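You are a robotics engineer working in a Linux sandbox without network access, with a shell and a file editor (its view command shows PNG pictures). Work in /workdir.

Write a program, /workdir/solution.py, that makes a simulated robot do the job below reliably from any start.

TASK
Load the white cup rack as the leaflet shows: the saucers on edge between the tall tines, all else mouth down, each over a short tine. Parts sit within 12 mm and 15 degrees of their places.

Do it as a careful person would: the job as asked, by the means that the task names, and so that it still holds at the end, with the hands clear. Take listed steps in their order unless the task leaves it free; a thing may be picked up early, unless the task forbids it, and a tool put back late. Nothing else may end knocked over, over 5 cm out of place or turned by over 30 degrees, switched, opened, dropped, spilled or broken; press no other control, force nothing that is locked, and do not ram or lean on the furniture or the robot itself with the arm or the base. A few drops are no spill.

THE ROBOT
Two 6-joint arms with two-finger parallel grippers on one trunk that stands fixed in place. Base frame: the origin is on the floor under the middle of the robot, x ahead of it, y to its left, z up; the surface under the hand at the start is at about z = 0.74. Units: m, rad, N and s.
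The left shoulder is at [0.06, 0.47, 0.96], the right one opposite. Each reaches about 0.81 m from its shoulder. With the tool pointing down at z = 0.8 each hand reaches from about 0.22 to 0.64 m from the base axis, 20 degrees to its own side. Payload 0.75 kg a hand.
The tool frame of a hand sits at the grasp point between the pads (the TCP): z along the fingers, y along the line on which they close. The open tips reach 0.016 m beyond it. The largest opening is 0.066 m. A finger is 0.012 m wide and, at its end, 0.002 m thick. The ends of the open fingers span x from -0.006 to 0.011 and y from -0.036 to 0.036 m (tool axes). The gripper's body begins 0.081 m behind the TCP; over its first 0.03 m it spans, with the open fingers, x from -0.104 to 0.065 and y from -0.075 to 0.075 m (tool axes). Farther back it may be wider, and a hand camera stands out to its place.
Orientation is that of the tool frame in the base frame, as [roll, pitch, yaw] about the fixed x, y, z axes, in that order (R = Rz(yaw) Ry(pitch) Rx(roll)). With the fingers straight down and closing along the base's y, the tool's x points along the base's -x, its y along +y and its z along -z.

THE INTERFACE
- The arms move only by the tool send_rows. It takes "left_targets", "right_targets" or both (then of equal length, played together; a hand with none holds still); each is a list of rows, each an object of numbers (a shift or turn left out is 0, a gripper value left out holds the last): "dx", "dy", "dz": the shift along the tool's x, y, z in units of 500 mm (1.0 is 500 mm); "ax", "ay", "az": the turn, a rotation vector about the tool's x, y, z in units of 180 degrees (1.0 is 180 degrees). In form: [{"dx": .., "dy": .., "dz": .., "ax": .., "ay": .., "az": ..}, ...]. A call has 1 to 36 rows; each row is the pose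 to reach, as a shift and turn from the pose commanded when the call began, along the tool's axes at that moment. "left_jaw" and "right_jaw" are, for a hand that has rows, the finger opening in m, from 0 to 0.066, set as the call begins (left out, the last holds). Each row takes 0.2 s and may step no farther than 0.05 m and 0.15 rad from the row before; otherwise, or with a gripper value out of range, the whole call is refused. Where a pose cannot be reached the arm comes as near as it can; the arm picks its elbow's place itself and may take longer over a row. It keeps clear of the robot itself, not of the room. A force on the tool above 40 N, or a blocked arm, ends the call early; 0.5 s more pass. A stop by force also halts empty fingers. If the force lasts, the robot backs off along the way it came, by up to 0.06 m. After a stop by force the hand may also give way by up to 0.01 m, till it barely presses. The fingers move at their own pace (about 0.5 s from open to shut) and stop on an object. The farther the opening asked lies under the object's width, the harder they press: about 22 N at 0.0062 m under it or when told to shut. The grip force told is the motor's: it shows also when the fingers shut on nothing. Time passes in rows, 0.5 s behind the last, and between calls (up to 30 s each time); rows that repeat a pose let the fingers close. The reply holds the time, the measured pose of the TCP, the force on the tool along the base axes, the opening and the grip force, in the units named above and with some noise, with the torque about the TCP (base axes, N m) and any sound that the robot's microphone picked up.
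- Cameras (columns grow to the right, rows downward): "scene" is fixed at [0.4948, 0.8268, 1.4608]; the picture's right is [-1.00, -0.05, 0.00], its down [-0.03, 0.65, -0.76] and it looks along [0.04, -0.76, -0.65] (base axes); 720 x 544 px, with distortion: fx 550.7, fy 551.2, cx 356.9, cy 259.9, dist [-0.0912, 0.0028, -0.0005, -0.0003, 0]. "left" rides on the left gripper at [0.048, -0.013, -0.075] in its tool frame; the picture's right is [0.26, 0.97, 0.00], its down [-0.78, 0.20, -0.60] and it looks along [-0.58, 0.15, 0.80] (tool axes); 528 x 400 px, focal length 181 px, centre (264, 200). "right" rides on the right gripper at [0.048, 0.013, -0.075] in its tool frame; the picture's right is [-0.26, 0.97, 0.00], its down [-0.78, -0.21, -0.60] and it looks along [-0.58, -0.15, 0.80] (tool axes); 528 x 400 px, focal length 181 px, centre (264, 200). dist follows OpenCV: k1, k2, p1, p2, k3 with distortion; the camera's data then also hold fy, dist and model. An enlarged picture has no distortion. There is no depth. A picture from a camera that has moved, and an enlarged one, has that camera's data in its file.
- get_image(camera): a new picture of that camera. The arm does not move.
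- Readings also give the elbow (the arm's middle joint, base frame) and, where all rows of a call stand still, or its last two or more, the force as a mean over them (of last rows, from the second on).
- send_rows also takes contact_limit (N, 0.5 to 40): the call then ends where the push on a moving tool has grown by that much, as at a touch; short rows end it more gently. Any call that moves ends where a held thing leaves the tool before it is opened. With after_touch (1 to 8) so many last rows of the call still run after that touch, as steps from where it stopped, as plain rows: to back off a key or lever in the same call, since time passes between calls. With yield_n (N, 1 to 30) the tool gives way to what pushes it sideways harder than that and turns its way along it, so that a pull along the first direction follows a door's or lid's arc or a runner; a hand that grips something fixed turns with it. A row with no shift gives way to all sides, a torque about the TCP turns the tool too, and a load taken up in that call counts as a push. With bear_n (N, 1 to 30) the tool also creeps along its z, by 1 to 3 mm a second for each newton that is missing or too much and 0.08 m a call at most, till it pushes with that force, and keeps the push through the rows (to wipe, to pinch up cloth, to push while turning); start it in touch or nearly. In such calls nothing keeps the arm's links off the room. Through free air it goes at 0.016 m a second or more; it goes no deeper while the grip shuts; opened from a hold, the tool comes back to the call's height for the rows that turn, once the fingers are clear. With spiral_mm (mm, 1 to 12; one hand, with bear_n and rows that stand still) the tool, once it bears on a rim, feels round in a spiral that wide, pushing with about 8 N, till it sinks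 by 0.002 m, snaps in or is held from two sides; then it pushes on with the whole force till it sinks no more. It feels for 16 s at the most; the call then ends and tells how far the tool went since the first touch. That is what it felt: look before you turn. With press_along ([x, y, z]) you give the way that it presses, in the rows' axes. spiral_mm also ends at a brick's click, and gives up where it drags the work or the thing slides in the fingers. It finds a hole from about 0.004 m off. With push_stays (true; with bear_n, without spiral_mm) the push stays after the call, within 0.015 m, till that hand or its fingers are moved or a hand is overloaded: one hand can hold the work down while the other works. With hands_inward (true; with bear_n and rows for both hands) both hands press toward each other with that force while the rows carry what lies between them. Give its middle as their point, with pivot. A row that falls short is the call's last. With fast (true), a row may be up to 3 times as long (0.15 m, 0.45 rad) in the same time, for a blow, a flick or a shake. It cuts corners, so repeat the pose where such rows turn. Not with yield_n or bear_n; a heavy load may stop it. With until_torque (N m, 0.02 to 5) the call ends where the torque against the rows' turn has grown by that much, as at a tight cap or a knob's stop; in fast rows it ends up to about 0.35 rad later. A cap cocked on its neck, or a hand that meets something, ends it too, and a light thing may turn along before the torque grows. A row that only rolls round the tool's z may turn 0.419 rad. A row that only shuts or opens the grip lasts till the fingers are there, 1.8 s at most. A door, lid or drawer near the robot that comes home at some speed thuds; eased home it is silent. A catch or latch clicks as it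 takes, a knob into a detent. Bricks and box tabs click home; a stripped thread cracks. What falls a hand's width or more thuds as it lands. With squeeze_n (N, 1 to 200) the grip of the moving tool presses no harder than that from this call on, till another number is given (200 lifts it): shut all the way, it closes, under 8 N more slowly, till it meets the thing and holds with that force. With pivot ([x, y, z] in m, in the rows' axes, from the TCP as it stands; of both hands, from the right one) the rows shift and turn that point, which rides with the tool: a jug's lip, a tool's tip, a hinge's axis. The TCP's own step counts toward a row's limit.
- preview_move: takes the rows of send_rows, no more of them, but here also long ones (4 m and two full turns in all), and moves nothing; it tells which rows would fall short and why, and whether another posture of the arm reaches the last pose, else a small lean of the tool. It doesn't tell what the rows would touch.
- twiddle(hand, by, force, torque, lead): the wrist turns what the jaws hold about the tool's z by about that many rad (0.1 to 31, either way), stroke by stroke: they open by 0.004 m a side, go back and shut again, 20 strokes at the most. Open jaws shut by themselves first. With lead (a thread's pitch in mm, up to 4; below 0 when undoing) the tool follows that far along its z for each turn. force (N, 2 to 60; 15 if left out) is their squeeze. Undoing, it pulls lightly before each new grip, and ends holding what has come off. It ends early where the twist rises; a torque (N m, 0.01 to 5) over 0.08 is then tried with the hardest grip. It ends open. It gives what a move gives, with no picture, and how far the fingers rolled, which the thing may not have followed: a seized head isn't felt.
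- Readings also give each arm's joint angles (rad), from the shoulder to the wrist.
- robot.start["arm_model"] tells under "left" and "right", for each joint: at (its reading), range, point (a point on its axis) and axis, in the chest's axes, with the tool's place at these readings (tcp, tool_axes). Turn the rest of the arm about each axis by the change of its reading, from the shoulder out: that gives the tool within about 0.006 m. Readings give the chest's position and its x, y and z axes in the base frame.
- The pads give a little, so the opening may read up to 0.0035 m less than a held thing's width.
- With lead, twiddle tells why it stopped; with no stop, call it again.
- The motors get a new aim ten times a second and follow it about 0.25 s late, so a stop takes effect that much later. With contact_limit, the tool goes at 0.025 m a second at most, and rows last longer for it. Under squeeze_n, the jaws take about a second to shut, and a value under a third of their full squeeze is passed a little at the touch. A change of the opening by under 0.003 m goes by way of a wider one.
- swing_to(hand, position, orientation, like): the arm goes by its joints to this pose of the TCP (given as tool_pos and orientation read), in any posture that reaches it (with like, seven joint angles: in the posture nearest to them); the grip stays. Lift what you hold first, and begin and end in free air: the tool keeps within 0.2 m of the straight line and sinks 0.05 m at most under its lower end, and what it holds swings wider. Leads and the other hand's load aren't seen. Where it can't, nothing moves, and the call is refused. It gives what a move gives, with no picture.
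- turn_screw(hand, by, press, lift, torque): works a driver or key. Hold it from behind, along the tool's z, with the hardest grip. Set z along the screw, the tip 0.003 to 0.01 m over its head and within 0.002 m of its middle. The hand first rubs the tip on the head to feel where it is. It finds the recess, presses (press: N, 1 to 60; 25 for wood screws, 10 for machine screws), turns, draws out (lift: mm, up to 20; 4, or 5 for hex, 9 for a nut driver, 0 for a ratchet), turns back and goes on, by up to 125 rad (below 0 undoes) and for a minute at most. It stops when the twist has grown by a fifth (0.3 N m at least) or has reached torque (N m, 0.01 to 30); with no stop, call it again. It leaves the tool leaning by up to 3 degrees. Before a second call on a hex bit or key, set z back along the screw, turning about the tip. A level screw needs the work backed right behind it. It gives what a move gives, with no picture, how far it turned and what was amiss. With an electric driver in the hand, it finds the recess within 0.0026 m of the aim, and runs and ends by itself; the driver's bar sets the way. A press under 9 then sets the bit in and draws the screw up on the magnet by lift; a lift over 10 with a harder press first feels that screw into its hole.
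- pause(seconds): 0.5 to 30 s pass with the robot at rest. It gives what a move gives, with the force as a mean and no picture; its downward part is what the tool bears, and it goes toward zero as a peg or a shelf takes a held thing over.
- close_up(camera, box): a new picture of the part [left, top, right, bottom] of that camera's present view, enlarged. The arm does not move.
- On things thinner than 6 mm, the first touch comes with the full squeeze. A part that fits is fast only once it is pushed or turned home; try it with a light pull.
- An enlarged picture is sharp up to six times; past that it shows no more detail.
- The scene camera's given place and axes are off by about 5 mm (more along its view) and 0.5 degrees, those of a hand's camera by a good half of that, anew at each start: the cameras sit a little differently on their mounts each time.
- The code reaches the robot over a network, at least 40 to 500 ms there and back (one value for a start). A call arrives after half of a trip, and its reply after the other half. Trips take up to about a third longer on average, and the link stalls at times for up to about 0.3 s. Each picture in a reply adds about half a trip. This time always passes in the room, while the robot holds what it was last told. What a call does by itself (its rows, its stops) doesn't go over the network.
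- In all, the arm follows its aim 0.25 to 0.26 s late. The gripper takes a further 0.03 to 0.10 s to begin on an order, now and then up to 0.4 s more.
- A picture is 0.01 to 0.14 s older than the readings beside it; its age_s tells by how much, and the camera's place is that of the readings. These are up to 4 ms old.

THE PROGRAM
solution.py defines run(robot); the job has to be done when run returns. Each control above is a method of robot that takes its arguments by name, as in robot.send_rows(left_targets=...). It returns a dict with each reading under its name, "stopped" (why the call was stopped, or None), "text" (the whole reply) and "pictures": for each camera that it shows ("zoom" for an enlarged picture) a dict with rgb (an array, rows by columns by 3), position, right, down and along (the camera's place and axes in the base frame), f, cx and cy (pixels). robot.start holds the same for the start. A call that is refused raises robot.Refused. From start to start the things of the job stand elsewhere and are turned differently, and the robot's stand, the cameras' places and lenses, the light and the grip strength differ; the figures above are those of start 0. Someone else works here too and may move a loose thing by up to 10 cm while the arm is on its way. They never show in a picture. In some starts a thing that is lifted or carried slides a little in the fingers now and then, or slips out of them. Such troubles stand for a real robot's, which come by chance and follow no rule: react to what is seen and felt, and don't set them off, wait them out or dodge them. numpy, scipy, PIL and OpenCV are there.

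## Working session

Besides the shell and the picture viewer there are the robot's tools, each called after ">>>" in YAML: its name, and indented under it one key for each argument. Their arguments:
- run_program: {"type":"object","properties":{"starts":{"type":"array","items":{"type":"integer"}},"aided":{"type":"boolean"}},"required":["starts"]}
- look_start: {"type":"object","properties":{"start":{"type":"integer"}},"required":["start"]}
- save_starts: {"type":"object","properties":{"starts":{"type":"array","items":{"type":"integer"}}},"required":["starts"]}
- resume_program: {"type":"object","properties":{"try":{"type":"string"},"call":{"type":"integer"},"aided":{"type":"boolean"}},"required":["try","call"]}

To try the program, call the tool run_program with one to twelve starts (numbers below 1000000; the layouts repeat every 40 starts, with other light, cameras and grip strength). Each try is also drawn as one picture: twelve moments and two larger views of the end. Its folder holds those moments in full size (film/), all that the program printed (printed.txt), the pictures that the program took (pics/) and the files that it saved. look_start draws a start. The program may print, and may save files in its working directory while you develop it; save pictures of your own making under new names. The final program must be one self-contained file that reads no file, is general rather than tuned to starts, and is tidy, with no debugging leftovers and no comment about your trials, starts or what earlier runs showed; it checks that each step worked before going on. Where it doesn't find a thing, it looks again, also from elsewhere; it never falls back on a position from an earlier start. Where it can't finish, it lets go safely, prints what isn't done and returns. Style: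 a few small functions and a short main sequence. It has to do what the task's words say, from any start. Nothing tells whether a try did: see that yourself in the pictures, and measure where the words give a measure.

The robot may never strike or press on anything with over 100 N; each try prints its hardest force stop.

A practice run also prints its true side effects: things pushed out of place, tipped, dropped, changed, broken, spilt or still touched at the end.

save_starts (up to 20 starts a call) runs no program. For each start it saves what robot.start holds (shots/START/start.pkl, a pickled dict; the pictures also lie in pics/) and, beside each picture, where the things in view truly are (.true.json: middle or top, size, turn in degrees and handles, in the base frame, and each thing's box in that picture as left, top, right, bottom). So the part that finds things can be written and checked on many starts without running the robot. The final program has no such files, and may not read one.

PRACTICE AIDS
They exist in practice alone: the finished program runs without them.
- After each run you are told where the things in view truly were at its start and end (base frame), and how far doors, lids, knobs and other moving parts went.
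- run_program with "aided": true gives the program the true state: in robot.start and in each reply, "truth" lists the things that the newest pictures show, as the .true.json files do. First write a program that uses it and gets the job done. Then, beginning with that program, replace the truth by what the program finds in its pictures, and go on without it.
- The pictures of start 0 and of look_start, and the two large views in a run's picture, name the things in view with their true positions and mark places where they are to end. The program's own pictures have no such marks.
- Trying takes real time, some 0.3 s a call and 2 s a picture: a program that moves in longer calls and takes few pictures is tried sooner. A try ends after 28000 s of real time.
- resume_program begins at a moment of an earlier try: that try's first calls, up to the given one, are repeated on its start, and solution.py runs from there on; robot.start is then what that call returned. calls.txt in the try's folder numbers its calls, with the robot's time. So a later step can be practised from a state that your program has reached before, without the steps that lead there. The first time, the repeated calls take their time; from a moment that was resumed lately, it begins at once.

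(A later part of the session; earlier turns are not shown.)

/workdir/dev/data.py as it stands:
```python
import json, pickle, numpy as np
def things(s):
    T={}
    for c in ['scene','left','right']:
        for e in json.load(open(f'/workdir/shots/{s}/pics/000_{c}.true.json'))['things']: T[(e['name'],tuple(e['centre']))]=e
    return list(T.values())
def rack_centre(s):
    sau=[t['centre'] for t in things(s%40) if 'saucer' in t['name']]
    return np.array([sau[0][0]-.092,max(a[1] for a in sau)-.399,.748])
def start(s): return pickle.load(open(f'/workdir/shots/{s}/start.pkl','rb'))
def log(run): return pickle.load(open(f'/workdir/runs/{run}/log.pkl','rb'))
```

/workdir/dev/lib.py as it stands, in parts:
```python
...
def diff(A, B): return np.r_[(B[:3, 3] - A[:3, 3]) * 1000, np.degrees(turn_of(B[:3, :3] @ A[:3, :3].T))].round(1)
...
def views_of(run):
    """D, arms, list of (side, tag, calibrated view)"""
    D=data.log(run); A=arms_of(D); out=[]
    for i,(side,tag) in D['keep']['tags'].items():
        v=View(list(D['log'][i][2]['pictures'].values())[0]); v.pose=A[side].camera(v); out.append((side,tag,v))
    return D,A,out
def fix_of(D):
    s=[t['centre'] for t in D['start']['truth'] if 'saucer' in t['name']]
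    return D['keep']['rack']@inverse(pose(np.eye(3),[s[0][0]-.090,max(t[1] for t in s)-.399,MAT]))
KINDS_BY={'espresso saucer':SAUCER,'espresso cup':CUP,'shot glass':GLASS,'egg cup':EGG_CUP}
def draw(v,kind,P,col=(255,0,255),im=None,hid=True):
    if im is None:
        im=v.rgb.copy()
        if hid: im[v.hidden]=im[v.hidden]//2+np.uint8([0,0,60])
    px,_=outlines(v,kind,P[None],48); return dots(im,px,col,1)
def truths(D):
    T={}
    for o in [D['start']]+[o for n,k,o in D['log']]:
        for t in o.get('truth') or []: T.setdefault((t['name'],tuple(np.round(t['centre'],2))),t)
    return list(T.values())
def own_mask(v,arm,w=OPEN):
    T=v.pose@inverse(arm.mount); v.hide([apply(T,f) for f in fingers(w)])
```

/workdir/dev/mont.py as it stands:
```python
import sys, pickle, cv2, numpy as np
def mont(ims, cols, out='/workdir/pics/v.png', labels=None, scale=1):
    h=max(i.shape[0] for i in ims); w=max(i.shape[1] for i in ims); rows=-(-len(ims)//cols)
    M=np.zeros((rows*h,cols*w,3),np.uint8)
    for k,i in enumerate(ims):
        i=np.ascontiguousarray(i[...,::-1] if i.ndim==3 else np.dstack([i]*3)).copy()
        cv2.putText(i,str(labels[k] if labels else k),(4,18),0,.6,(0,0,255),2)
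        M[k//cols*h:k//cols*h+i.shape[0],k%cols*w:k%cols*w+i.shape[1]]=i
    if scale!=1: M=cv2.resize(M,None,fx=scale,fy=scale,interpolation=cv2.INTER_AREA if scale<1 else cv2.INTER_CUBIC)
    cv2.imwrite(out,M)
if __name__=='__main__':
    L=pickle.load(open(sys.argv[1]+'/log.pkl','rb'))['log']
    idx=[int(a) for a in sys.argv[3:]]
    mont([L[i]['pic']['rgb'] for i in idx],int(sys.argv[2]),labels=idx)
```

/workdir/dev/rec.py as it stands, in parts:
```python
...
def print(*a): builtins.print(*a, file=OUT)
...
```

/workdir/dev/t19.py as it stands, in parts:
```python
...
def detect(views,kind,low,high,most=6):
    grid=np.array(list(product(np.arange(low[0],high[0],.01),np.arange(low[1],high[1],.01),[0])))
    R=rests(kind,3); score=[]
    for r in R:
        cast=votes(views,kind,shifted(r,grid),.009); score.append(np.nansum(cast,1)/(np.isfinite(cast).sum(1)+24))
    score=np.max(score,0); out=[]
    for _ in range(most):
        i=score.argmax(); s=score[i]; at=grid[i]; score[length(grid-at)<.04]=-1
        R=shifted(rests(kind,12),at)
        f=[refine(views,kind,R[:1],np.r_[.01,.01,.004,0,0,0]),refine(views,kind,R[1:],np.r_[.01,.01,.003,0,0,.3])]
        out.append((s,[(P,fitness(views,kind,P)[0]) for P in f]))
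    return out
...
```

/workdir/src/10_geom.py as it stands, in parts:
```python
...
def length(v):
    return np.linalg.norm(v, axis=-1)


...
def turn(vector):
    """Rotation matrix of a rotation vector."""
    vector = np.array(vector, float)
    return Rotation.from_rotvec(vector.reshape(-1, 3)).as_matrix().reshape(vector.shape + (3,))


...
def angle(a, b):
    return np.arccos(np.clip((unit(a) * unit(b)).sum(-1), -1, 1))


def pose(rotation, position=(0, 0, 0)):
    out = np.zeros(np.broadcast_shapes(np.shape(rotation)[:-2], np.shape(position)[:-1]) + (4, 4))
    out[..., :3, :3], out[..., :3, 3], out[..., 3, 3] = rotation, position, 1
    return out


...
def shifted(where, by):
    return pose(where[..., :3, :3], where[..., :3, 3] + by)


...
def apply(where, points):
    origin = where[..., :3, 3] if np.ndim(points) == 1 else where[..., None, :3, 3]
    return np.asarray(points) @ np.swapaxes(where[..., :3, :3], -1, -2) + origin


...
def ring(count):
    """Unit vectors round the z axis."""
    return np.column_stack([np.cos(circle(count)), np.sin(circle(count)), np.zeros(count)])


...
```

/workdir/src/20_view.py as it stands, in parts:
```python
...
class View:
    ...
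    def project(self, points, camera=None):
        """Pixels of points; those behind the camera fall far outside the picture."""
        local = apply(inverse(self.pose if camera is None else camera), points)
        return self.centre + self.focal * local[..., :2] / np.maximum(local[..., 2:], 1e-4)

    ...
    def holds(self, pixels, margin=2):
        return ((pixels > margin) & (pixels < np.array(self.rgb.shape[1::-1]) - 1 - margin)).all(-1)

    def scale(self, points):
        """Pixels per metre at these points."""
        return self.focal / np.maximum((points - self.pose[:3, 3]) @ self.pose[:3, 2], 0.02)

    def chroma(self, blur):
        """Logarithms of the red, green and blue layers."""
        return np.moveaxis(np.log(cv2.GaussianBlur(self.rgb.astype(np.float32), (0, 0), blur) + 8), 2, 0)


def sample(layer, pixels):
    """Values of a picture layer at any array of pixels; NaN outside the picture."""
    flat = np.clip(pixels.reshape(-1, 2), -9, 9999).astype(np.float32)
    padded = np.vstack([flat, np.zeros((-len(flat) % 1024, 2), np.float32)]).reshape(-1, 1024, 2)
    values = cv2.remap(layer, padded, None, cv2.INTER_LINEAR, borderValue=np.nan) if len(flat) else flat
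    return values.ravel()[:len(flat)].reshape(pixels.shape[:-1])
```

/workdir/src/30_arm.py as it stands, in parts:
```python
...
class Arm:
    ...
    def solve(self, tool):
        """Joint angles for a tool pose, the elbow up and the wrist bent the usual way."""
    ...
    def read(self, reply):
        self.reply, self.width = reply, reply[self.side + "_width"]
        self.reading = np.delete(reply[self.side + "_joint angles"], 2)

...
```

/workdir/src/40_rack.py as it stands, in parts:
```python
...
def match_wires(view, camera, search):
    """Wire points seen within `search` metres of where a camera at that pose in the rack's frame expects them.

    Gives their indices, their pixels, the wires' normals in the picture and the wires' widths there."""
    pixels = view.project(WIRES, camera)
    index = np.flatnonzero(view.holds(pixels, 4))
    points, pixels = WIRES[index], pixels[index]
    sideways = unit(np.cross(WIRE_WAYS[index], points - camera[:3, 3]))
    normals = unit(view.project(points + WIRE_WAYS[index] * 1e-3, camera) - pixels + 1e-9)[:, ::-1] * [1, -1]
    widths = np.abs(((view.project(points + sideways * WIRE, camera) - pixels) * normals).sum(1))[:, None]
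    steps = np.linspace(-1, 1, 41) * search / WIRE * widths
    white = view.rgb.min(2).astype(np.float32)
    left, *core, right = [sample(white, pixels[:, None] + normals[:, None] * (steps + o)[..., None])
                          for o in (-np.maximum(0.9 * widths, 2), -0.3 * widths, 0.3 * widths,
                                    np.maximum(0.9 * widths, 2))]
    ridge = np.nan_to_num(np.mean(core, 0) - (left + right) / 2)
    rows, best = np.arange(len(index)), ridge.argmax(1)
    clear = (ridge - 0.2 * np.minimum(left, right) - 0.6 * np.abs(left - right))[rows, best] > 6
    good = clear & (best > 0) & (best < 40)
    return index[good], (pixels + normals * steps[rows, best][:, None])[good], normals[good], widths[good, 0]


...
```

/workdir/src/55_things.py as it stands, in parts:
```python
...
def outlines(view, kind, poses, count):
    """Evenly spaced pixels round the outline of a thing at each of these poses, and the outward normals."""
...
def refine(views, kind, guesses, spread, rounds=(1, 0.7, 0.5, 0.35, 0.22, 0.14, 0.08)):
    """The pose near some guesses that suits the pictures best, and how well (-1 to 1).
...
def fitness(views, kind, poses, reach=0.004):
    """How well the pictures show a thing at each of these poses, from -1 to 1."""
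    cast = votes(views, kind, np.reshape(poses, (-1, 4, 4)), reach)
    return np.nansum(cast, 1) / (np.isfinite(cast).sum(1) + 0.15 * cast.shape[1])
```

View /workdir/pics/v.png

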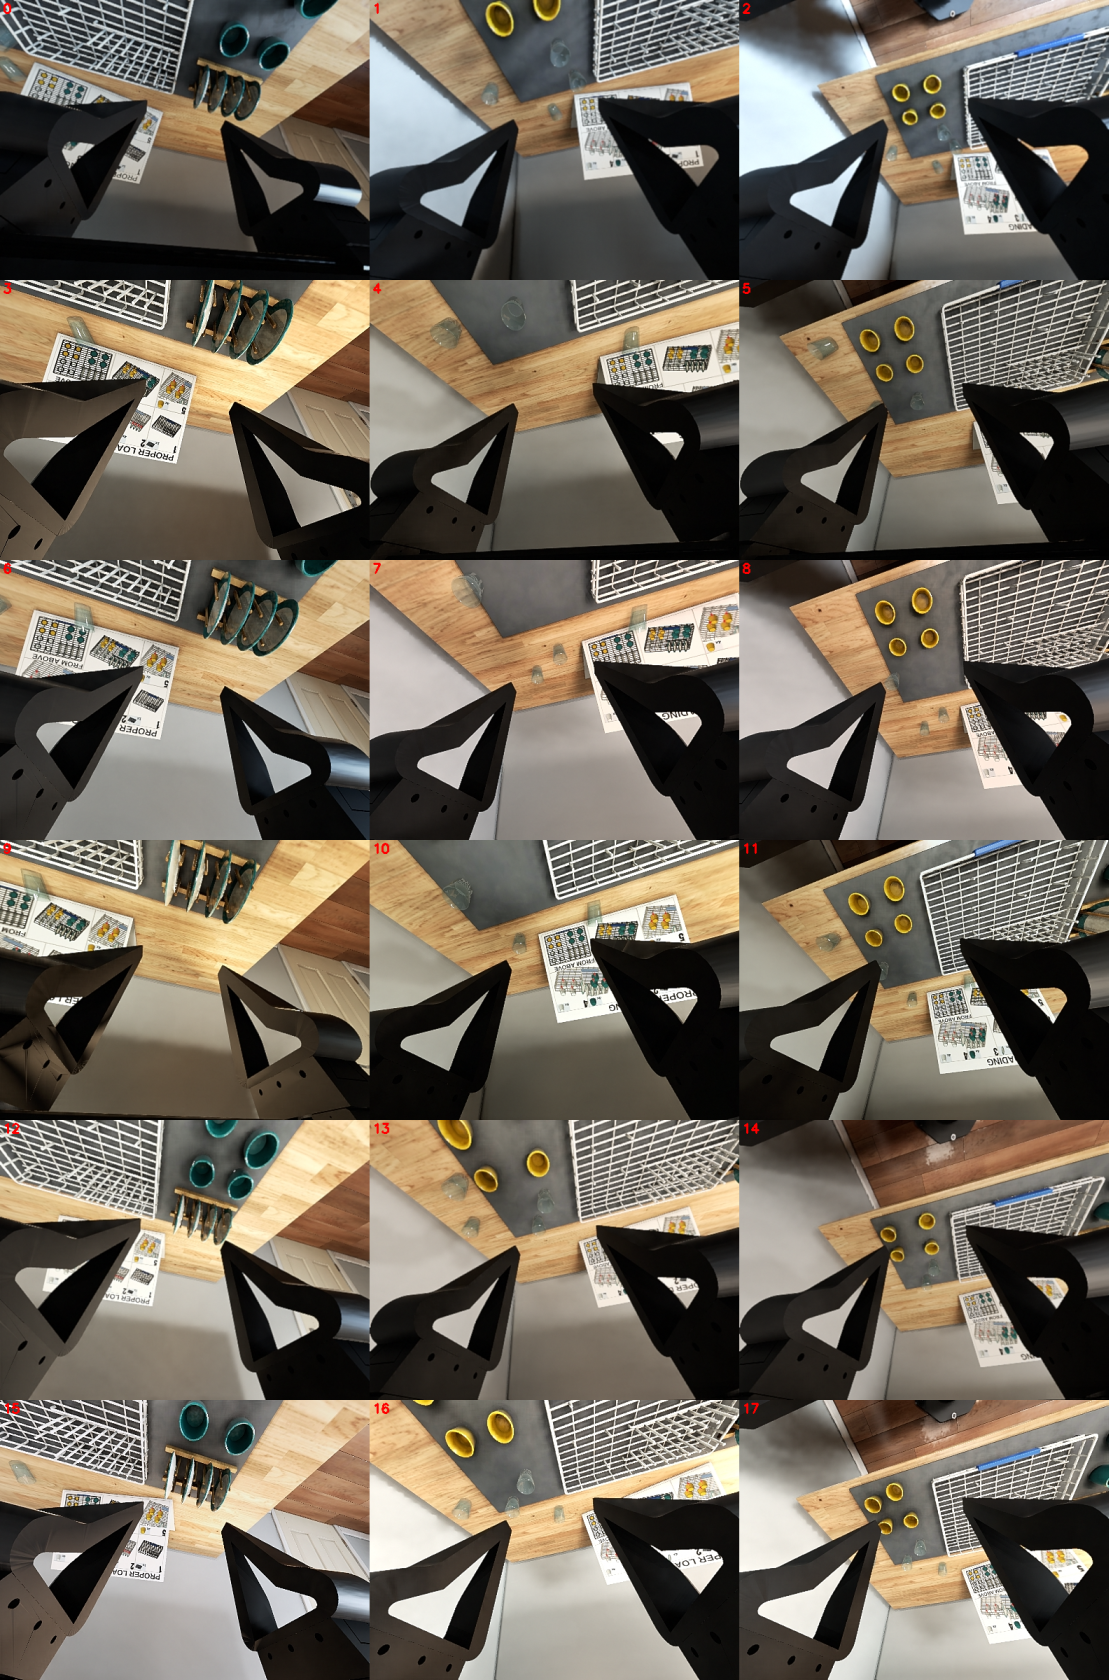

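```bash
cd /workdir/dev; export OMP_NUM_THREADS=1 OPENBLAS_NUM_THREADS=1
cat > t21.py <<'E'
from lib import *
exec(open('t19.py').read().split('ims=[]')[0].split('import time')[1])
ims=[]
for s in (0,2,5,9,13,24,26,27,31,32,38):
    D,A,V=views_of('012_start%d'%s); F=fix_of(D); TT=truths(D); rack=D['keep']['rack']
    for side,tag,v in V: own_mask(v,A[side])
    near=[v for sd,t,v in V if t=='shot glass']; G=[t for t in TT if t['name']=='shot glass']
    print('\nstart',s,end='')
    for vs in zip(near[::2],near[1::2]):
        t=min(G,key=lambda t:sum(length(v.project(apply(F,t['centre']))-[264,200]) for v in vs)); c=apply(F,t['centre'])
        out=detect(vs,GLASS,c[:2]-.055,c[:2]+.055,3)
        print('\n    ','LY' if t['tilt']>30 else 'UP',end='')
        for n,(sc,f) in enumerate(out):
            k=int(f[1][1]>f[0][1]); P,q=f[k]; e=min(length(apply(F,g['centre'])-P[:3,3]) for g in G)*1000
            print(' [%.2f %.2f/%.2f e%d f%.2f'%(sc,f[0][1],f[1][1],e,fitness(vs,GLASS,P,.0015)[0]),end='')
            if n==0 and k:
                Q=refine(vs,GLASS,pose(turn(np.pi*Z)@P[:3,:3],P[:3,3]),np.r_[.005,.005,.003,0,0,.1]); print(' flip %.2f %.2f'%(fitness(vs,GLASS,Q)[0],fitness(vs,GLASS,Q,.0015)[0]),end='')
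                ims+=[draw(v,GLASS,P)[50:350,114:414] for v in vs]
            print(']',end='')
mont(ims[:30],6,scale=.9)
E
python3 t21.py
```

```text
start 0
     UP [0.58 0.65/0.47 e1 f0.61] [0.24 0.38/0.38 e12 f0.27] [0.20 0.21/0.27 e22 f0.24]
     LY [0.62 0.41/0.81 e1 f0.74 flip 0.58 0.48] [0.26 0.28/0.38 e29 f0.29] [0.23 0.20/0.56 e15 f0.46]
     UP [0.60 0.78/0.47 e1 f0.74] [0.24 0.40/0.36 e14 f0.26] [0.14 0.62/0.33 e8 f0.39]
start 2
     LY [0.63 0.43/0.79 e3 f0.71 flip 0.60 0.45] [0.28 0.33/0.43 e33 f0.34] [0.28 0.30/0.29 e77 f0.21]
start 5
     UP [0.57 0.64/0.45 e1 f0.49] [0.35 0.14/0.38 e57 f0.31] [0.33 0.33/0.36 e38 f0.26]
     LY [0.61 0.51/0.80 e1 f0.73 flip 0.59 0.46] [0.20 0.25/0.24 e90 f0.20] [0.20 0.36/0.40 e16 f0.33]
     UP [0.53 0.74/0.32 e1 f0.69] [0.28 0.50/0.31 e11 f0.29] [0.25 0.21/0.12 e73 f0.23]
     LY [0.57 0.45/0.76 e3 f0.63 flip 0.50 0.46] [0.34 0.25/0.30 e61 f0.24] [0.32 0.34/0.36 e40 f0.33]
start 9
     LY [0.56 0.39/0.69 e3 f0.57 flip 0.54 0.41] [0.28 0.37/0.26 e25 f0.24] [0.16 0.16/0.25 e39 f0.20]
start 13
     LY [0.51 0.40/0.71 e4 f0.63 flip 0.51 0.44] [0.30 0.33/0.33 e22 f0.25] [0.23 0.30/0.45 e20 f0.33]
     UP [0.56 0.80/0.35 e2 f0.76] [0.16 0.29/0.22 e79 f0.20] [0.16 0.13/0.15 e32 f0.16]
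     LY [0.50 0.44/0.78 e3 f0.74 flip 0.56 0.42] [0.24 0.26/0.41 e15 f0.31] [0.23 0.31/0.47 e13 f0.29]
     UP [0.61 0.74/0.36 e2 f0.64] [0.37 0.76/0.37 e1 f0.66] [0.26 0.26/0.23 e29 f0.16]
start 24
     UP [0.56 0.57/0.37 e2 f0.42] [0.25 0.34/0.41 e37 f0.34] [0.15 0.57/0.16 e4 f0.40]
     UP [0.61 0.72/0.43 e1 f0.66] [0.22 0.23/0.23 e27 f0.18] [0.20 0.53/0.24 e3 f0.35]
     UP [0.29 0.26/0.30 e28 f0.24 flip 0.31 0.24] [0.27 0.29/0.31 e20 f0.21] [0.15 0.22/0.16 e58 f0.15]
     UP [0.25 0.28/0.27 e1 f0.22] [0.22 0.20/0.25 e60 f0.22] [0.21 0.17/0.22 e75 f0.28]
start 26
     UP [0.56 0.71/0.37 e3 f0.66] [0.17 0.22/0.24 e72 f0.24] [0.15 0.18/0.21 e42 f0.21]
     UP [0.57 0.60/0.45 e4 f0.51] [0.36 0.39/0.36 e14 f0.31] [0.16 0.60/0.30 e2 f0.50]
     LY [0.51 0.34/0.62 e12 f0.56 flip 0.51 0.41] [0.28 0.32/0.39 e36 f0.30] [0.27 0.28/0.37 e20 f0.26]
     UP [0.35 0.36/0.39 e19 f0.30 flip 0.33 0.22] [0.22 0.19/0.19 e27 f0.18] [0.22 0.19/0.27 e43 f0.19]
start 27
     LY [0.52 0.42/0.75 e1 f0.59 flip 0.54 0.49] [0.33 0.30/0.40 e38 f0.30] [0.29 0.31/0.34 e35 f0.28]
     UP [0.48 0.55/0.30 e3 f0.43] [0.26 0.15/0.31 e64 f0.24] [0.23 0.23/0.19 e44 f0.19]
     LY [0.50 0.45/0.58 e4 f0.43 flip 0.60 0.49] [0.22 0.46/0.32 e16 f0.30] [0.16 0.34/0.34 e32 f0.23]
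     LY [0.56 0.42/0.63 e10 f0.53 flip 0.55 0.43] [0.31 0.27/0.31 e32 f0.22] [0.26 0.23/0.31 e85 f0.19]
start 31
     UP [0.60 0.75/0.35 e2 f0.67] [0.23 0.52/0.30 e20 f0.36] [0.20 0.11/0.26 e46 f0.21]
     LY [0.46 0.36/0.55 e13 f0.47 flip 0.44 0.35] [0.28 0.37/0.34 e10 f0.25] [0.20 0.23/0.43 e15 f0.30]
     UP [0.33 0.37/0.25 e11 f0.28] [0.20 0.16/0.25 e42 f0.21] [0.18 0.15/0.20 e64 f0.20]
     UP [0.46 0.50/0.39 e1 f0.46] [0.19 0.13/0.31 e29 f0.22] [0.11 0.21/0.37 e26 f0.32]
start 32
start 38
     LY [0.56 0.39/0.78 e1 f0.65 flip 0.57 0.41] [0.27 0.21/0.43 e27 f0.30] [0.25 0.18/0.31 e58 f0.23]
```

View /workdir/pics/v.png

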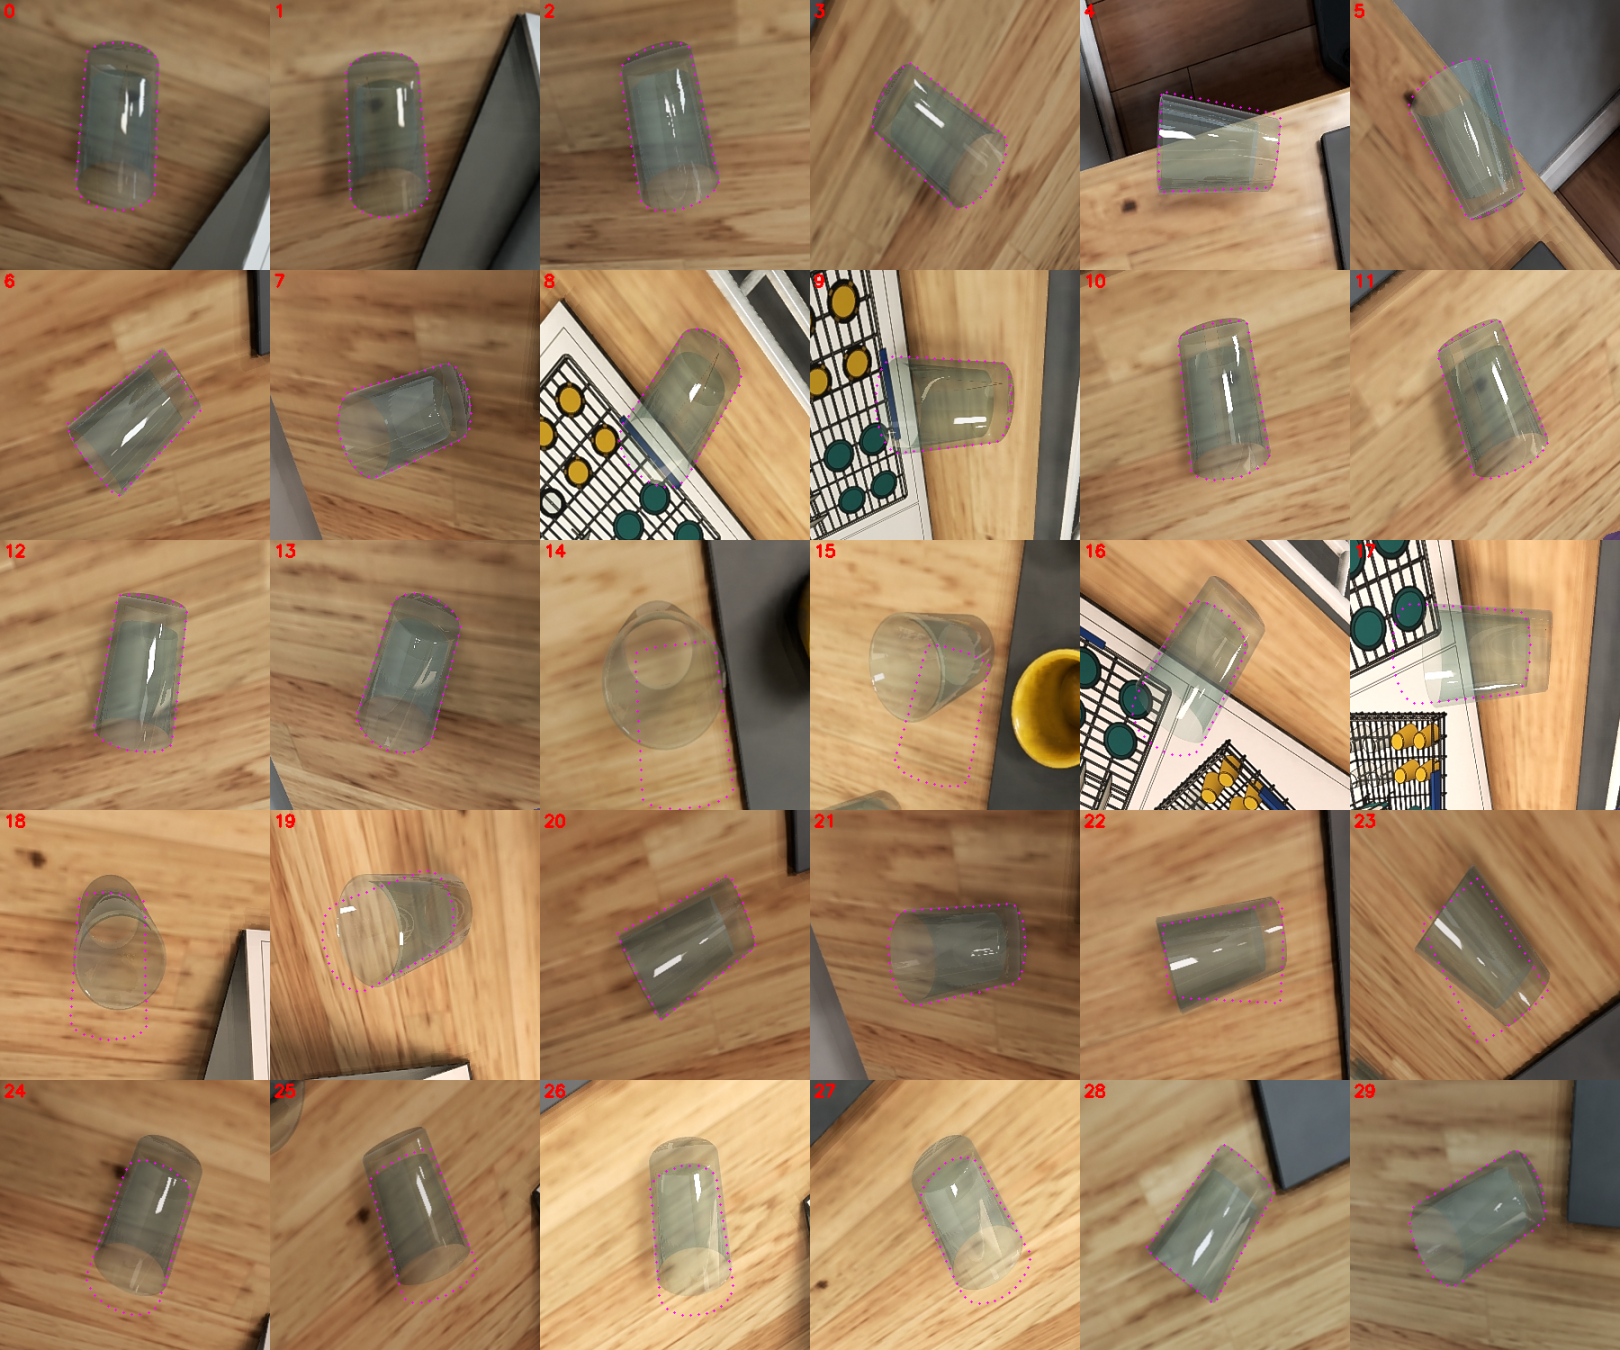

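```bash
cd /workdir/dev; export OMP_NUM_THREADS=1 OPENBLAS_NUM_THREADS=1
cat > t22.py <<'E'
from lib import *
import matplotlib; matplotlib.use('Agg'); import matplotlib.pyplot as plt
rows=[];neg=[]
for s in (0,5,13,24,26,27,31):
    D,A,V=views_of('012_start%d'%s); F=fix_of(D); TT=truths(D)
    near=[v for sd,t,v in V if t=='shot glass']; G=[t for t in TT if t['name']=='shot glass']
    for v in near:
        own_mask(v,A['right'])
        t=min(G,key=lambda t:length(v.project(apply(F,t['centre']))-[264,200])); c=apply(F,t['centre'])
        if t['tilt']>30: continue
        C=v.chroma(1.5)
        for P,lst in ((pose(np.eye(3),c),rows),(pose(np.eye(3),c+[.055,.02,0]),neg),(pose(np.eye(3),c+[-.02,-.06,0]),neg)):
            px,n=outlines(v,GLASS,P[None],48); st=n*.004*v.scale(c)
            lst.append(np.c_[np.array([sample(np.ascontiguousarray(l),px+st)[0] for l in C]).T,np.array([sample(np.ascontiguousarray(l),px-st)[0] for l in C]).T,np.full(48,s)])
R=np.vstack(rows);N=np.vstack(neg);R=R[np.isfinite(R).all(1)];N=N[np.isfinite(N).all(1)]
fig,ax=plt.subplots(2,3,figsize=(16,9))
for M,c in ((N,'0.6'),(R,None)):
    o,i=M[:,:3],M[:,3:6]; d=i-o; wood=o[:,0]-o[:,2]>.3; k=c or M[:,6]
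    for r,m in enumerate((wood,~wood)):
        kk=c or M[m,6]
        ax[r,0].scatter((d[:,1]-d[:,0])[m],(d[:,2]-d[:,1])[m],c=kk,s=5); ax[r,0].axis([-.1,.25,-.15,.3]); ax[r,0].set_title('dG-R vs dB-G'); ax[r,0].grid(True)
        ax[r,1].scatter((d[:,1]-d[:,0])[m],d[m,1],c=kk,s=5); ax[r,1].axis([-.1,.25,-.4,.5]); ax[r,1].set_title('dG-R vs dG'); ax[r,1].grid(True)
        ax[r,2].scatter((o[:,1]-o[:,0])[m],(o[:,2]-o[:,1])[m],c=kk,s=5)
plt.tight_layout(); plt.savefig('../pics/v.png',dpi=90)
E
python3 t22.py
```

```text
Traceback (most recent call last):
  File "/workdir/dev/t22.py", line 2, in <module>
    import matplotlib; matplotlib.use('Agg'); import matplotlib.pyplot as plt
    ^^^^^^^^^^^^^^^^^
ModuleNotFoundError: No module named 'matplotlib'
```

View /workdir/pics/v.png

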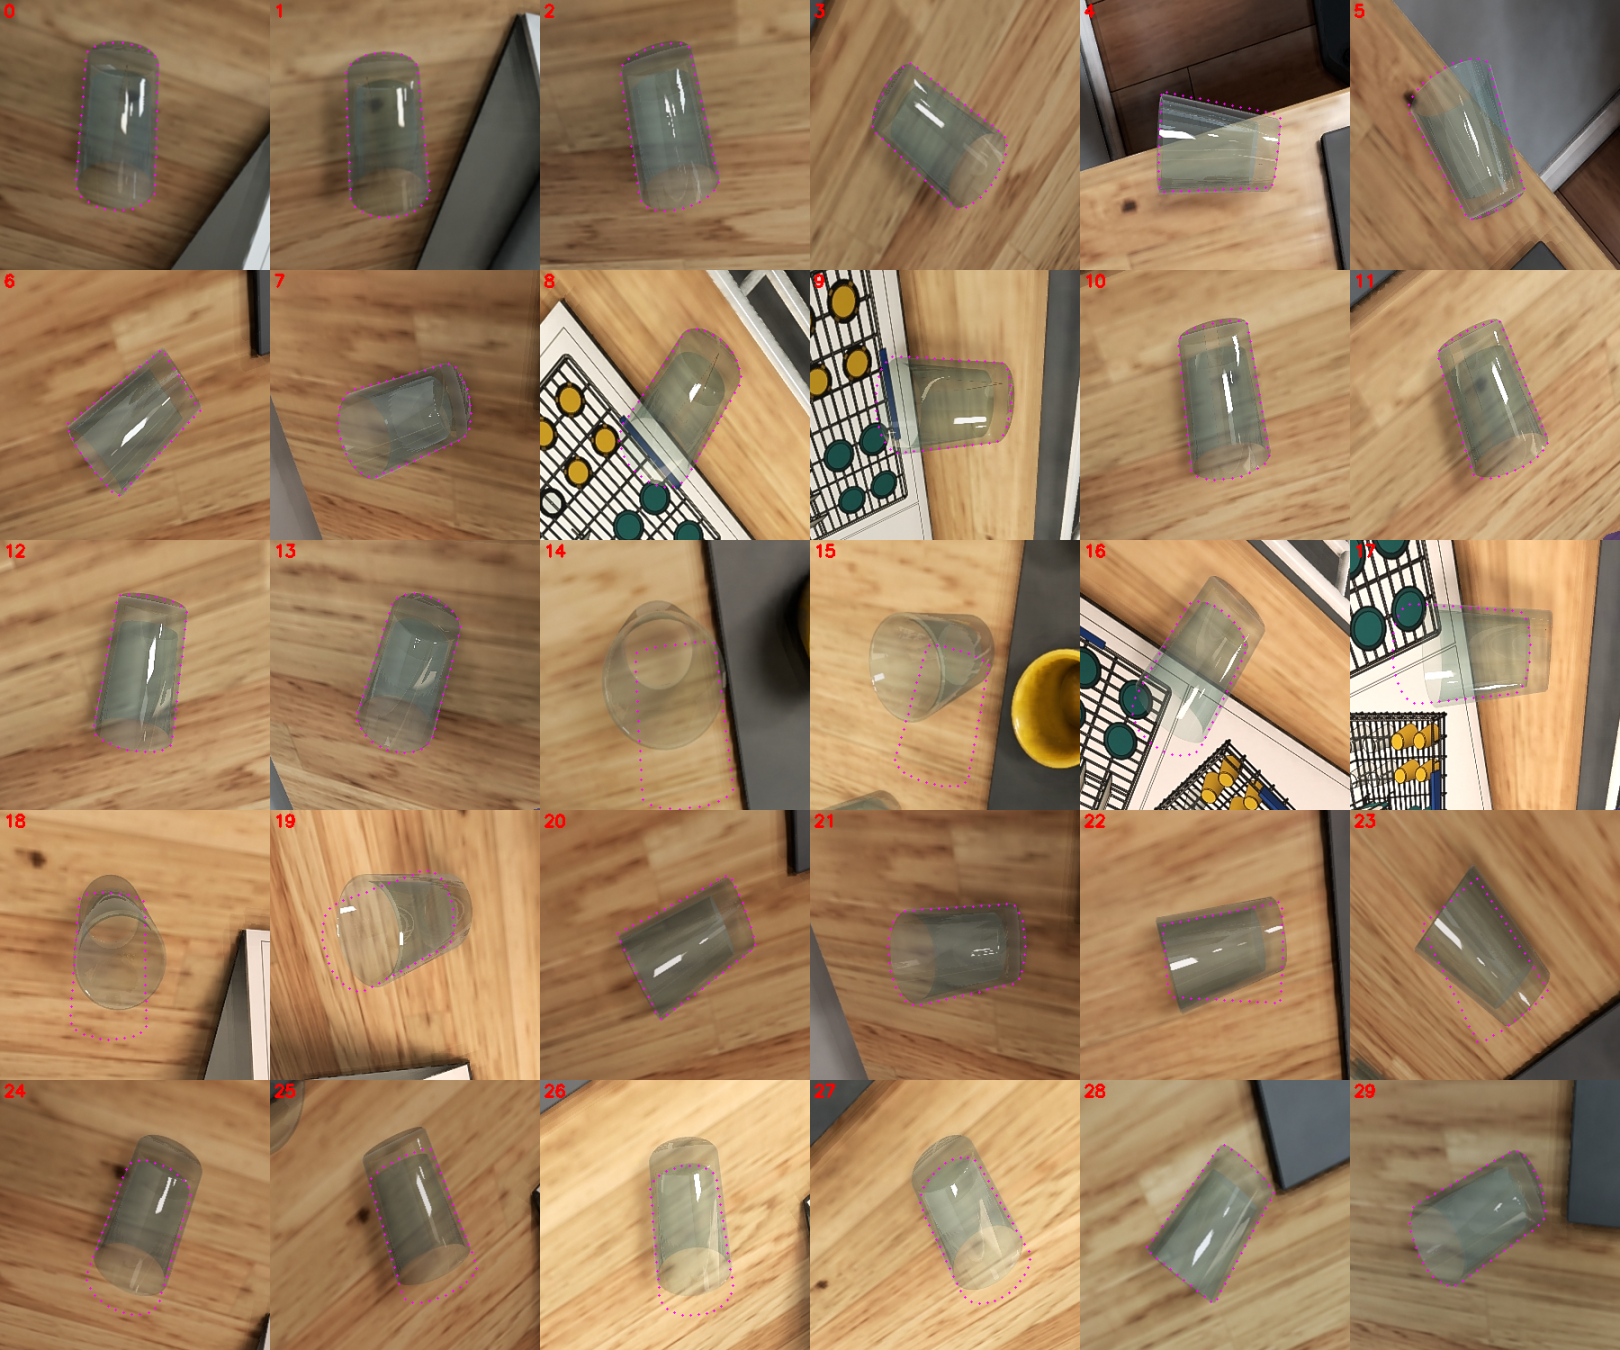

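```bash
cd /workdir/dev; export OMP_NUM_THREADS=1 OPENBLAS_NUM_THREADS=1
python3 - <<'E'
s=open('t22.py').read().replace("import matplotlib; matplotlib.use('Agg'); import matplotlib.pyplot as plt\n","").split('fig,ax')[0]
s+='''
np.set_printoptions(precision=3)
for name,f in (('wood',lambda o:o[:,0]-o[:,2]>.35),('mat',lambda o:o[:,0]-o[:,2]<.25)):
    r=R[f(R)&(f(R[:,3:])|(name=='wood')&(R[:,3]-R[:,5]>.15))]; n=N[f(N)&f(N[:,3:])]
    dr=r[:,3:6]-r[:,:3]; dn=n[:,3:6]-n[:,:3]; dn=dn[np.abs(dn).max(1)<.3]
    C=dn.T@dn/len(dn); m=np.median(dr,0); w=np.linalg.solve(C,m); print(name,len(r),len(dn),'mean',m,'w',w/np.abs(w).max(),'snr',np.sqrt(m@w))
    for s in np.unique(r[:,6]): print('  ',s,np.median(dr[r[:,6]==s],0),'bg',np.exp(np.median(r[r[:,6]==s,:3],0)).round()-8)
    for W in ((-.6,1,-.4),(-1,1,0),(-1,.5,.5),(-1,.8,.1),(-1,1,-.15),(-1,.7,.15),w/np.abs(w).max()):
        print('   ',np.array(W),'sig %.3f noise %.3f'%(np.median(dr@W),np.percentile(np.abs(dn@W),70)),'q20 %.3f'%np.percentile(dr@W,20))
'''
open('t22.py','w').write(s)
E
python3 t22.py
```

```text
wood 736 1352 mean [-0.194 -0.104 -0.013] w [-1.     0.212  0.321] snr 5.065413561774443
   0.0 [-0.258 -0.136 -0.009] bg [149. 120.  87.]
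   5.0 [-0.168 -0.054  0.06 ] bg [182. 141.  96.]
   24.0 [-0.194 -0.147 -0.082] bg [197. 158. 106.]
   26.0 [-0.205 -0.106 -0.011] bg [200. 149.  99.]
   27.0 [-0.17  -0.064  0.04 ] bg [168. 125.  84.]
   31.0 [-0.18  -0.103  0.005] bg [221. 181. 123.]
    [-0.6  1.  -0.4] sig 0.018 noise 0.012 q20 0.002
    [-1  1  0] sig 0.096 noise 0.035 q20 0.041
    [-1.   0.5  0.5] sig 0.146 noise 0.048 q20 0.066
    [-1.   0.8  0.1] sig 0.115 noise 0.030 q20 0.062
    [-1.    1.   -0.15] sig 0.093 noise 0.020 q20 0.056
    [-1.    0.7   0.15] sig 0.125 noise 0.027 q20 0.072
    [-1.     0.212  0.321] sig 0.163 noise 0.015 q20 0.124
mat 871 1271 mean [0.008 0.055 0.026] w [-0.592  1.    -0.345] snr 2.8810008216814267
   0.0 [0.03  0.083 0.048] bg [75. 82. 89.]
   5.0 [0.075 0.145 0.132] bg [83. 82. 83.]
   13.0 [-0.03   0.019 -0.022] bg [86. 90. 93.]
   24.0 [-0.063 -0.016 -0.046] bg [108. 105.  98.]
   26.0 [-0.027  0.028  0.005] bg [114. 109. 105.]
   27.0 [-0.     0.055 -0.   ] bg [69. 66. 65.]
   31.0 [0.123 0.13  0.101] bg [116. 115. 110.]
    [-0.6  1.  -0.4] sig 0.042 noise 0.012 q20 0.018
    [-1  1  0] sig 0.051 noise 0.010 q20 0.011
    [-1.   0.5  0.5] sig 0.038 noise 0.009 q20 -0.003
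    [-1.   0.8  0.1] sig 0.038 noise 0.011 q20 -0.003
    [-1.    1.   -0.15] sig 0.042 noise 0.015 q20 -0.009
    [-1.    0.7   0.15] sig 0.033 noise 0.012 q20 -0.018
    [-0.592  1.    -0.345] sig 0.045 noise 0.011 q20 0.020
```

```bash
cd /workdir; export OMP_NUM_THREADS=1 OPENBLAS_NUM_THREADS=1
cat > src/55_things.py <<'E'

# ---------------------------------------------------------------- finding a thing by its outline

def teal(red, green, blue):
    return [(0.6 * green + 0.4 * blue - red).clip(-0.05, 0.55) / 0.25]


def yellow(red, green, blue):
    return [(0.3 * red + 0.7 * green - blue).clip(0.3, 1.4) / 0.4]


def glassy(red, green, blue):
    """The glass's faint tint as it shows on grey and on wood, and how much like wood a pixel is."""
    on_grey = green - 0.6 * red - 0.4 * blue
    gaudy = cv2.dilate(np.uint8(on_grey > 0.22), np.ones((7, 7))) > 0
    return np.where(gaudy, np.nan, [on_grey / 0.03, (0.5 * green + 0.25 * blue - red) / 0.08, red - blue])


class Kind:
    """A sort of thing. Its frame lies at its middle, with z toward its mouth or hollow side."""

    def __init__(self, name, profile, colour, band=1.0):
        self.name, self.colour, self.band = name, colour, band
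        self.radii, self.heights = np.array(profile).T / 1000
        self.radius, self.height = self.radii.max(), np.ptp(self.heights)
        self.hull = np.vstack([ring(24) * r + Z * h for r, h in zip(self.radii, self.heights)])


SAUCER = Kind("saucer", [(57.5, 4), (57.5, 7)], teal, band=0.0015)
CUP = Kind("espresso cup", [(17, -27), (24, -10), (27.5, 27)], teal)
GLASS = Kind("shot glass", [(17, -30), (23, 30)], glassy)
EGG_CUP = Kind("egg cup", [(15, -22), (21, -8), (23.5, 22)], yellow)


def tint(view, colour, blur):
    """Layers that tell how much each pixel has of a colour, in units of a clear contrast."""
    if (colour, blur) not in view.layers:
        layers = np.dstack(colour(*view.chroma(0.6)))
        known = np.float32(~view.hidden & np.isfinite(layers[..., 0]))[..., None]
        soft = cv2.GaussianBlur(np.dstack([np.nan_to_num(layers) * known, known]).astype(np.float32), (0, 0), blur)
        view.layers[colour, blur] = soft[..., :-1] / np.where(soft[..., -1:] > 0.7, soft[..., -1:], np.nan)
    return view.layers[colour, blur]


def outlines(view, kind, poses, count):
    """Evenly spaced pixels round the outline of a thing at each of these poses, and the outward normals."""
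    pixels = view.project(apply(poses, kind.hull)).astype(np.float32)
    outmost = (np.float32(ring(count * 2 // 3)[:, :2]) @ pixels.swapaxes(1, 2)).argmax(2)
    corners = np.take_along_axis(pixels, np.c_[outmost, outmost[:, 0]][..., None], 1)
    way = np.cumsum(length(np.diff(corners, axis=1, prepend=corners[:, :1])) + 1e-3, 1, float)
    rows = 2 * np.arange(len(poses))[:, None]
    points = np.interp(rows + np.arange(count) / count, (rows + way / way[:, -1:]).ravel(), (corners @ [1, 1j]).ravel())
    normals = np.exp(1j * np.angle(np.roll(points, -1, 1) - np.roll(points, 1, 1))) * -1j
    return [np.stack([each.real, each.imag], -1) for each in (points, normals)]


def fitness(views, kind, poses, reach=0.003):
    """How well the pictures show a thing at each of these poses, from -1 to 1: the contrast across its outline."""
    poses, votes = np.reshape(poses, (-1, 4, 4)), []
    for view in views:
        pixels, normals = outlines(view, kind, poses, 24 if reach > 0.004 else 48)
        scale = view.scale(poses[:, :3, 3])[:, None, None]
        layers = tint(view, kind.colour, np.clip(round(0.3 * reach * np.median(scale)), 0.6, 6))
        within, without = (sample(layers, pixels + side * normals * np.maximum(depth * scale, 0.8))
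                           for side, depth in ((-1, min(reach, kind.band)), (1, reach)))
        contrast = (within - without).T
        if kind is GLASS:
            contrast[0] = np.where((without.T[2] > 0.37) & (contrast[2] > -0.4), contrast[1], contrast[0])
        votes.append(np.tanh(contrast[0]))
    votes = np.vstack(votes)
    return np.nansum(votes, 0) / (np.isfinite(votes).sum(0) + 0.2 * len(votes))


def refine(views, kind, guesses, shift, spin):
    """The pose near some guesses that suits the pictures best; sought so far along and about the base's axes."""
    random, best = np.random.default_rng(0), np.reshape(guesses, (-1, 4, 4))
    best = np.tile(best, (-(-8 // len(best)), 1, 1))
    for share in (1, 0.8, 0.6, 0.45, 0.3, 0.2, 0.12, 0.07):
        steps = random.normal(size=(2, 200 // len(best), len(best), 3)) * 0.6 * share
        steps[:, 0] = 0
        trials = pose(turn(steps[1] * spin) @ best[:, :3, :3], best[:, :3, 3] + steps[0] * shift)
        scores = fitness(views, kind, trials, np.clip(0.6 * share * np.max(shift), 0.0015, 0.007))
        scores = scores.reshape(trials.shape[:2])
        winners = np.argsort(-scores.max(0))[:max(2 * len(best) // 3, 2)]
        best = trials[scores.argmax(0)[winners], winners]
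    return best[0]
E
python3 - <<'E'
p='/workdir/src/20_view.py'; s=open(p).read()
s=s[:s.index('def sample')]+'''def sample(layers, pixels):
    """Values of a picture's layers at a table of pixels; NaN outside the picture."""
    parts = np.array_split(np.clip(pixels, -9, 9999).astype(np.float32), len(pixels) // 30000 + 1)
    values = np.vstack([cv2.remap(layers, part, None, cv2.INTER_LINEAR, borderValue=[np.nan] * 3) for part in parts])
    return values.reshape(pixels.shape[:2] + layers.shape[2:])

'''
open(p,'w').write(s)
p='/workdir/src/40_rack.py'; s=open(p).read()
s=s.replace("    index = np.flatnonzero(view.holds(pixels, 4))\n","    index = np.flatnonzero(view.holds(pixels, 4))\n    if not len(index):\n        return [], None, None, None\n")
open(p,'w').write(s)
p='/workdir/dev/t19.py'; s=open(p).read()
s=s.replace("cast=votes(views,kind,shifted(r,grid),.009); score.append(np.nansum(cast,1)/(np.isfinite(cast).sum(1)+24))","score.append(fitness(views,kind,shifted(r,grid),.009))").replace("np.r_[.01,.01,.004,0,0,0]","[.012,.012,.004],0").replace("np.r_[.01,.01,.003,0,0,.3]","[.012,.012,.003],.3*Z")
open(p,'w').write(s)
p='/workdir/dev/t21.py'; s=open(p).read()
s=s.replace("np.r_[.005,.005,.003,0,0,.1]","[.005,.005,.003],.1*Z")
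open(p,'w').write(s)
E
cd dev; time python3 t19.py; python3 t21.py
```

```text
start 0 [0.78 0.71/0.44 e1] [0.74 0.53/0.66 e3] [0.66 0.46/0.38 e2] [0.62 0.46/0.32 e3] [0.44 0.30/0.31 F[ 317 -263]] [0.40 0.26/0.36 F[ 254 -192]]
start 2 [0.75 0.55/0.67 e3] [0.72 0.65/0.47 e1] [0.69 0.51/0.40 e5] [0.68 0.50/0.36 e3] [0.45 0.27/0.38 F[ 327 -159]] [0.45 0.37/0.41 F[ 312 -174]]
start 5 [0.80 0.44/0.75 e2] [0.69 0.59/0.35 e1] [0.68 0.44/0.63 e0] [0.68 0.57/0.41 e3] [0.50 0.39/0.46 F[ 275 -209]] [0.47 0.44/0.74 e4]
start 9 [0.66 0.53/0.61 e2] [0.65 0.56/0.28 e3] [0.59 0.46/0.30 e4] [0.51 0.28/0.46 e4] [0.43 0.27/0.34 F[ 281 -109]] [0.40 0.28/0.33 F[ 365 -113]]
start 13 [0.77 0.46/0.67 e1] [0.75 0.58/0.73 e1] [0.63 0.47/0.21 e2] [0.56 0.44/0.22 e3] [0.46 0.29/0.41 F[350 -93]] [0.41 0.22/0.38 F[239 -66]]
start 24 [0.69 0.55/0.37 e0] [0.66 0.50/0.32 e2] [0.63 0.42/0.39 e2] [0.58 0.51/0.28 e2] [0.50 0.40/0.42 F[ 305 -144]] [0.50 0.19/0.44 F[ 345 -126]]
start 26 [0.75 0.65/0.56 e2] [0.62 0.61/0.46 e2] [0.58 0.44/0.29 e3] [0.47 0.21/0.38 e10] [0.43 0.30/0.30 F[ 271 -167]] [0.40 0.30/0.31 F[ 378 -195]]
start 27 [0.80 0.37/0.75 e4] [0.72 0.47/0.62 e2] [0.65 0.48/0.70 e3] [0.60 0.48/0.33 e3] [0.46 0.36/0.61 e5] [0.44 0.35/0.40 F[ 299 -193]]
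start 31 [0.70 0.59/0.39 e3] [0.69 0.47/0.35 e4] [0.64 0.48/0.30 e2] [0.63 0.43/0.50 e2] [0.44 0.40/0.43 F[329 -77]] [0.44 0.39/0.43 F[ 299 -108]]
start 32 [0.68 0.59/0.43 e2] [0.65 0.31/0.51 e1] [0.64 0.55/0.35 e1] [0.59 0.41/0.27 e1] [0.40 0.28/0.38 F[ 261 -213]] [0.35 0.34/0.42 F[ 262 -244]]
start 38 [0.67 0.30/0.57 e2] [0.62 0.35/0.48 e1] [0.61 0.51/0.34 e5] [0.55 0.42/0.51 e0] [0.45 0.35/0.48 e1] [0.42 0.28/0.57 e1]
start 0
     UP [0.70 0.60/0.37 e0 f0.57] [0.35 0.58/0.29 e3 f0.54] [0.24 0.58/0.24 e2 f0.55]
     LY [0.77 0.46/0.80 e2 f0.77 flip 0.59 0.52] [0.35 0.44/0.41 e17 f0.36] [0.20 0.24/0.36 e35 f0.28]
     UP [0.71 0.69/0.34 e1 f0.67] [0.28 0.69/0.37 e1 f0.67] [0.16 0.69/0.32 e1 f0.67]
start 2
     LY [0.82 0.50/0.81 e4 f0.80 flip 0.59 0.53] [0.28 0.48/0.48 e22 f0.34] [0.18 0.14/0.15 e83 f0.12]
start 5
     UP [0.74 0.63/0.37 e0 f0.58] [0.35 0.63/0.33 e1 f0.58] [0.34 0.62/0.34 e4 f0.50]
     LY [0.75 0.49/0.79 e1 f0.76 flip 0.58 0.47] [0.34 0.44/0.78 e2 f0.76] [0.27 0.49/0.40 e3 f0.39]
     UP [0.75 0.68/0.35 e0 f0.68] [0.33 0.68/0.29 e2 f0.67] [0.27 0.20/0.34 e60 f0.32]
     LY [0.81 0.40/0.79 e3 f0.79 flip 0.60 0.54] [0.43 0.40/0.70 e0 f0.59] [0.32 0.29/0.36 e36 f0.28]
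start 9
     LY [0.73 0.42/0.72 e2 f0.68 flip 0.53 0.44] [0.37 0.30/0.46 e16 f0.39] [0.31 0.15/0.17 e60 f0.33]
start 13
     LY [0.80 0.43/0.80 e3 f0.75 flip 0.59 0.53] [0.35 0.44/0.42 e7 f0.32] [0.28 0.39/0.79 e4 f0.67]
     UP [0.67 0.72/0.26 e1 f0.69] [0.21 0.16/0.18 e96 f0.20] [0.17 0.72/0.21 e4 f0.67]
     LY [0.76 0.52/0.82 e3 f0.81 flip 0.62 0.54] [0.36 0.46/0.82 e3 f0.79] [0.23 0.45/0.45 e11 f0.35]
     UP [0.73 0.63/0.24 e2 f0.58] [0.42 0.66/0.29 e1 f0.60] [0.30 0.19/0.27 e21 f0.22]
start 24
     UP [0.75 0.56/0.34 e1 f0.47] [0.36 0.55/0.33 e5 f0.43] [0.22 0.56/0.35 e1 f0.47]
     UP [0.72 0.62/0.35 e0 f0.58] [0.24 0.61/0.23 e1 f0.58] [0.23 0.43/0.34 e9 f0.31]
     UP [0.62 0.64/0.37 e2 f0.67] [0.28 0.62/0.36 e2 f0.67] [0.27 0.21/0.14 e45 f0.19]
     UP [0.70 0.70/0.43 e1 f0.70] [0.38 0.70/0.43 e1 f0.70] [0.16 0.70/0.30 e1 f0.70]
start 26
     UP [0.72 0.67/0.34 e3 f0.64] [0.27 0.65/0.33 e4 f0.64] [0.26 0.66/0.29 e4 f0.64]
     UP [0.79 0.79/0.48 e3 f0.78] [0.47 0.79/0.47 e4 f0.78] [0.26 0.79/0.38 e3 f0.78]
     LY [0.72 0.38/0.66 e2 f0.58 flip 0.48 0.38] [0.40 0.38/0.67 e5 f0.59] [0.28 0.35/0.33 e12 f0.26]
     UP [0.74 0.77/0.48 e4 f0.75] [0.36 0.77/0.49 e2 f0.74] [0.25 0.18/0.23 e20 f0.19]
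start 27
     LY [0.79 0.35/0.81 e1 f0.76 flip 0.61 0.57] [0.39 0.32/0.38 e17 f0.27] [0.29 0.35/0.60 e4 f0.52]
     UP [0.70 0.58/0.36 e2 f0.52] [0.25 0.57/0.24 e4 f0.52] [0.22 0.51/0.48 e19 f0.41]
     LY [0.72 0.39/0.79 e1 f0.77 flip 0.63 0.52] [0.22 0.39/0.31 e18 f0.30] [0.17 0.39/0.79 e1 f0.72]
     LY [0.80 0.42/0.80 e3 f0.77 flip 0.59 0.53] [0.32 0.46/0.62 e11 f0.57] [0.30 0.46/0.78 e3 f0.69]
start 31
     UP [0.73 0.65/0.32 e2 f0.60] [0.39 0.65/0.31 e2 f0.60] [0.18 0.23/0.30 e19 f0.24]
     LY [0.77 0.43/0.76 e1 f0.71 flip 0.53 0.40] [0.36 0.43/0.74 e4 f0.60] [0.33 0.21/0.49 e15 f0.39]
     UP [0.74 0.73/0.45 e1 f0.72] [0.39 0.73/0.45 e1 f0.72] [0.25 0.73/0.36 e1 f0.72]
     UP [0.66 0.50/0.32 e1 f0.51] [0.25 0.10/0.20 e49 f0.25] [0.20 0.52/0.29 e1 f0.49]
start 32
start 38
     LY [0.76 0.42/0.74 e2 f0.68 flip 0.57 0.48] [0.41 0.32/0.33 e29 f0.27] [0.25 0.37/0.33 e5 f0.29]
real	0m29.420s
user	0m28.844s
sys	0m0.412s
```

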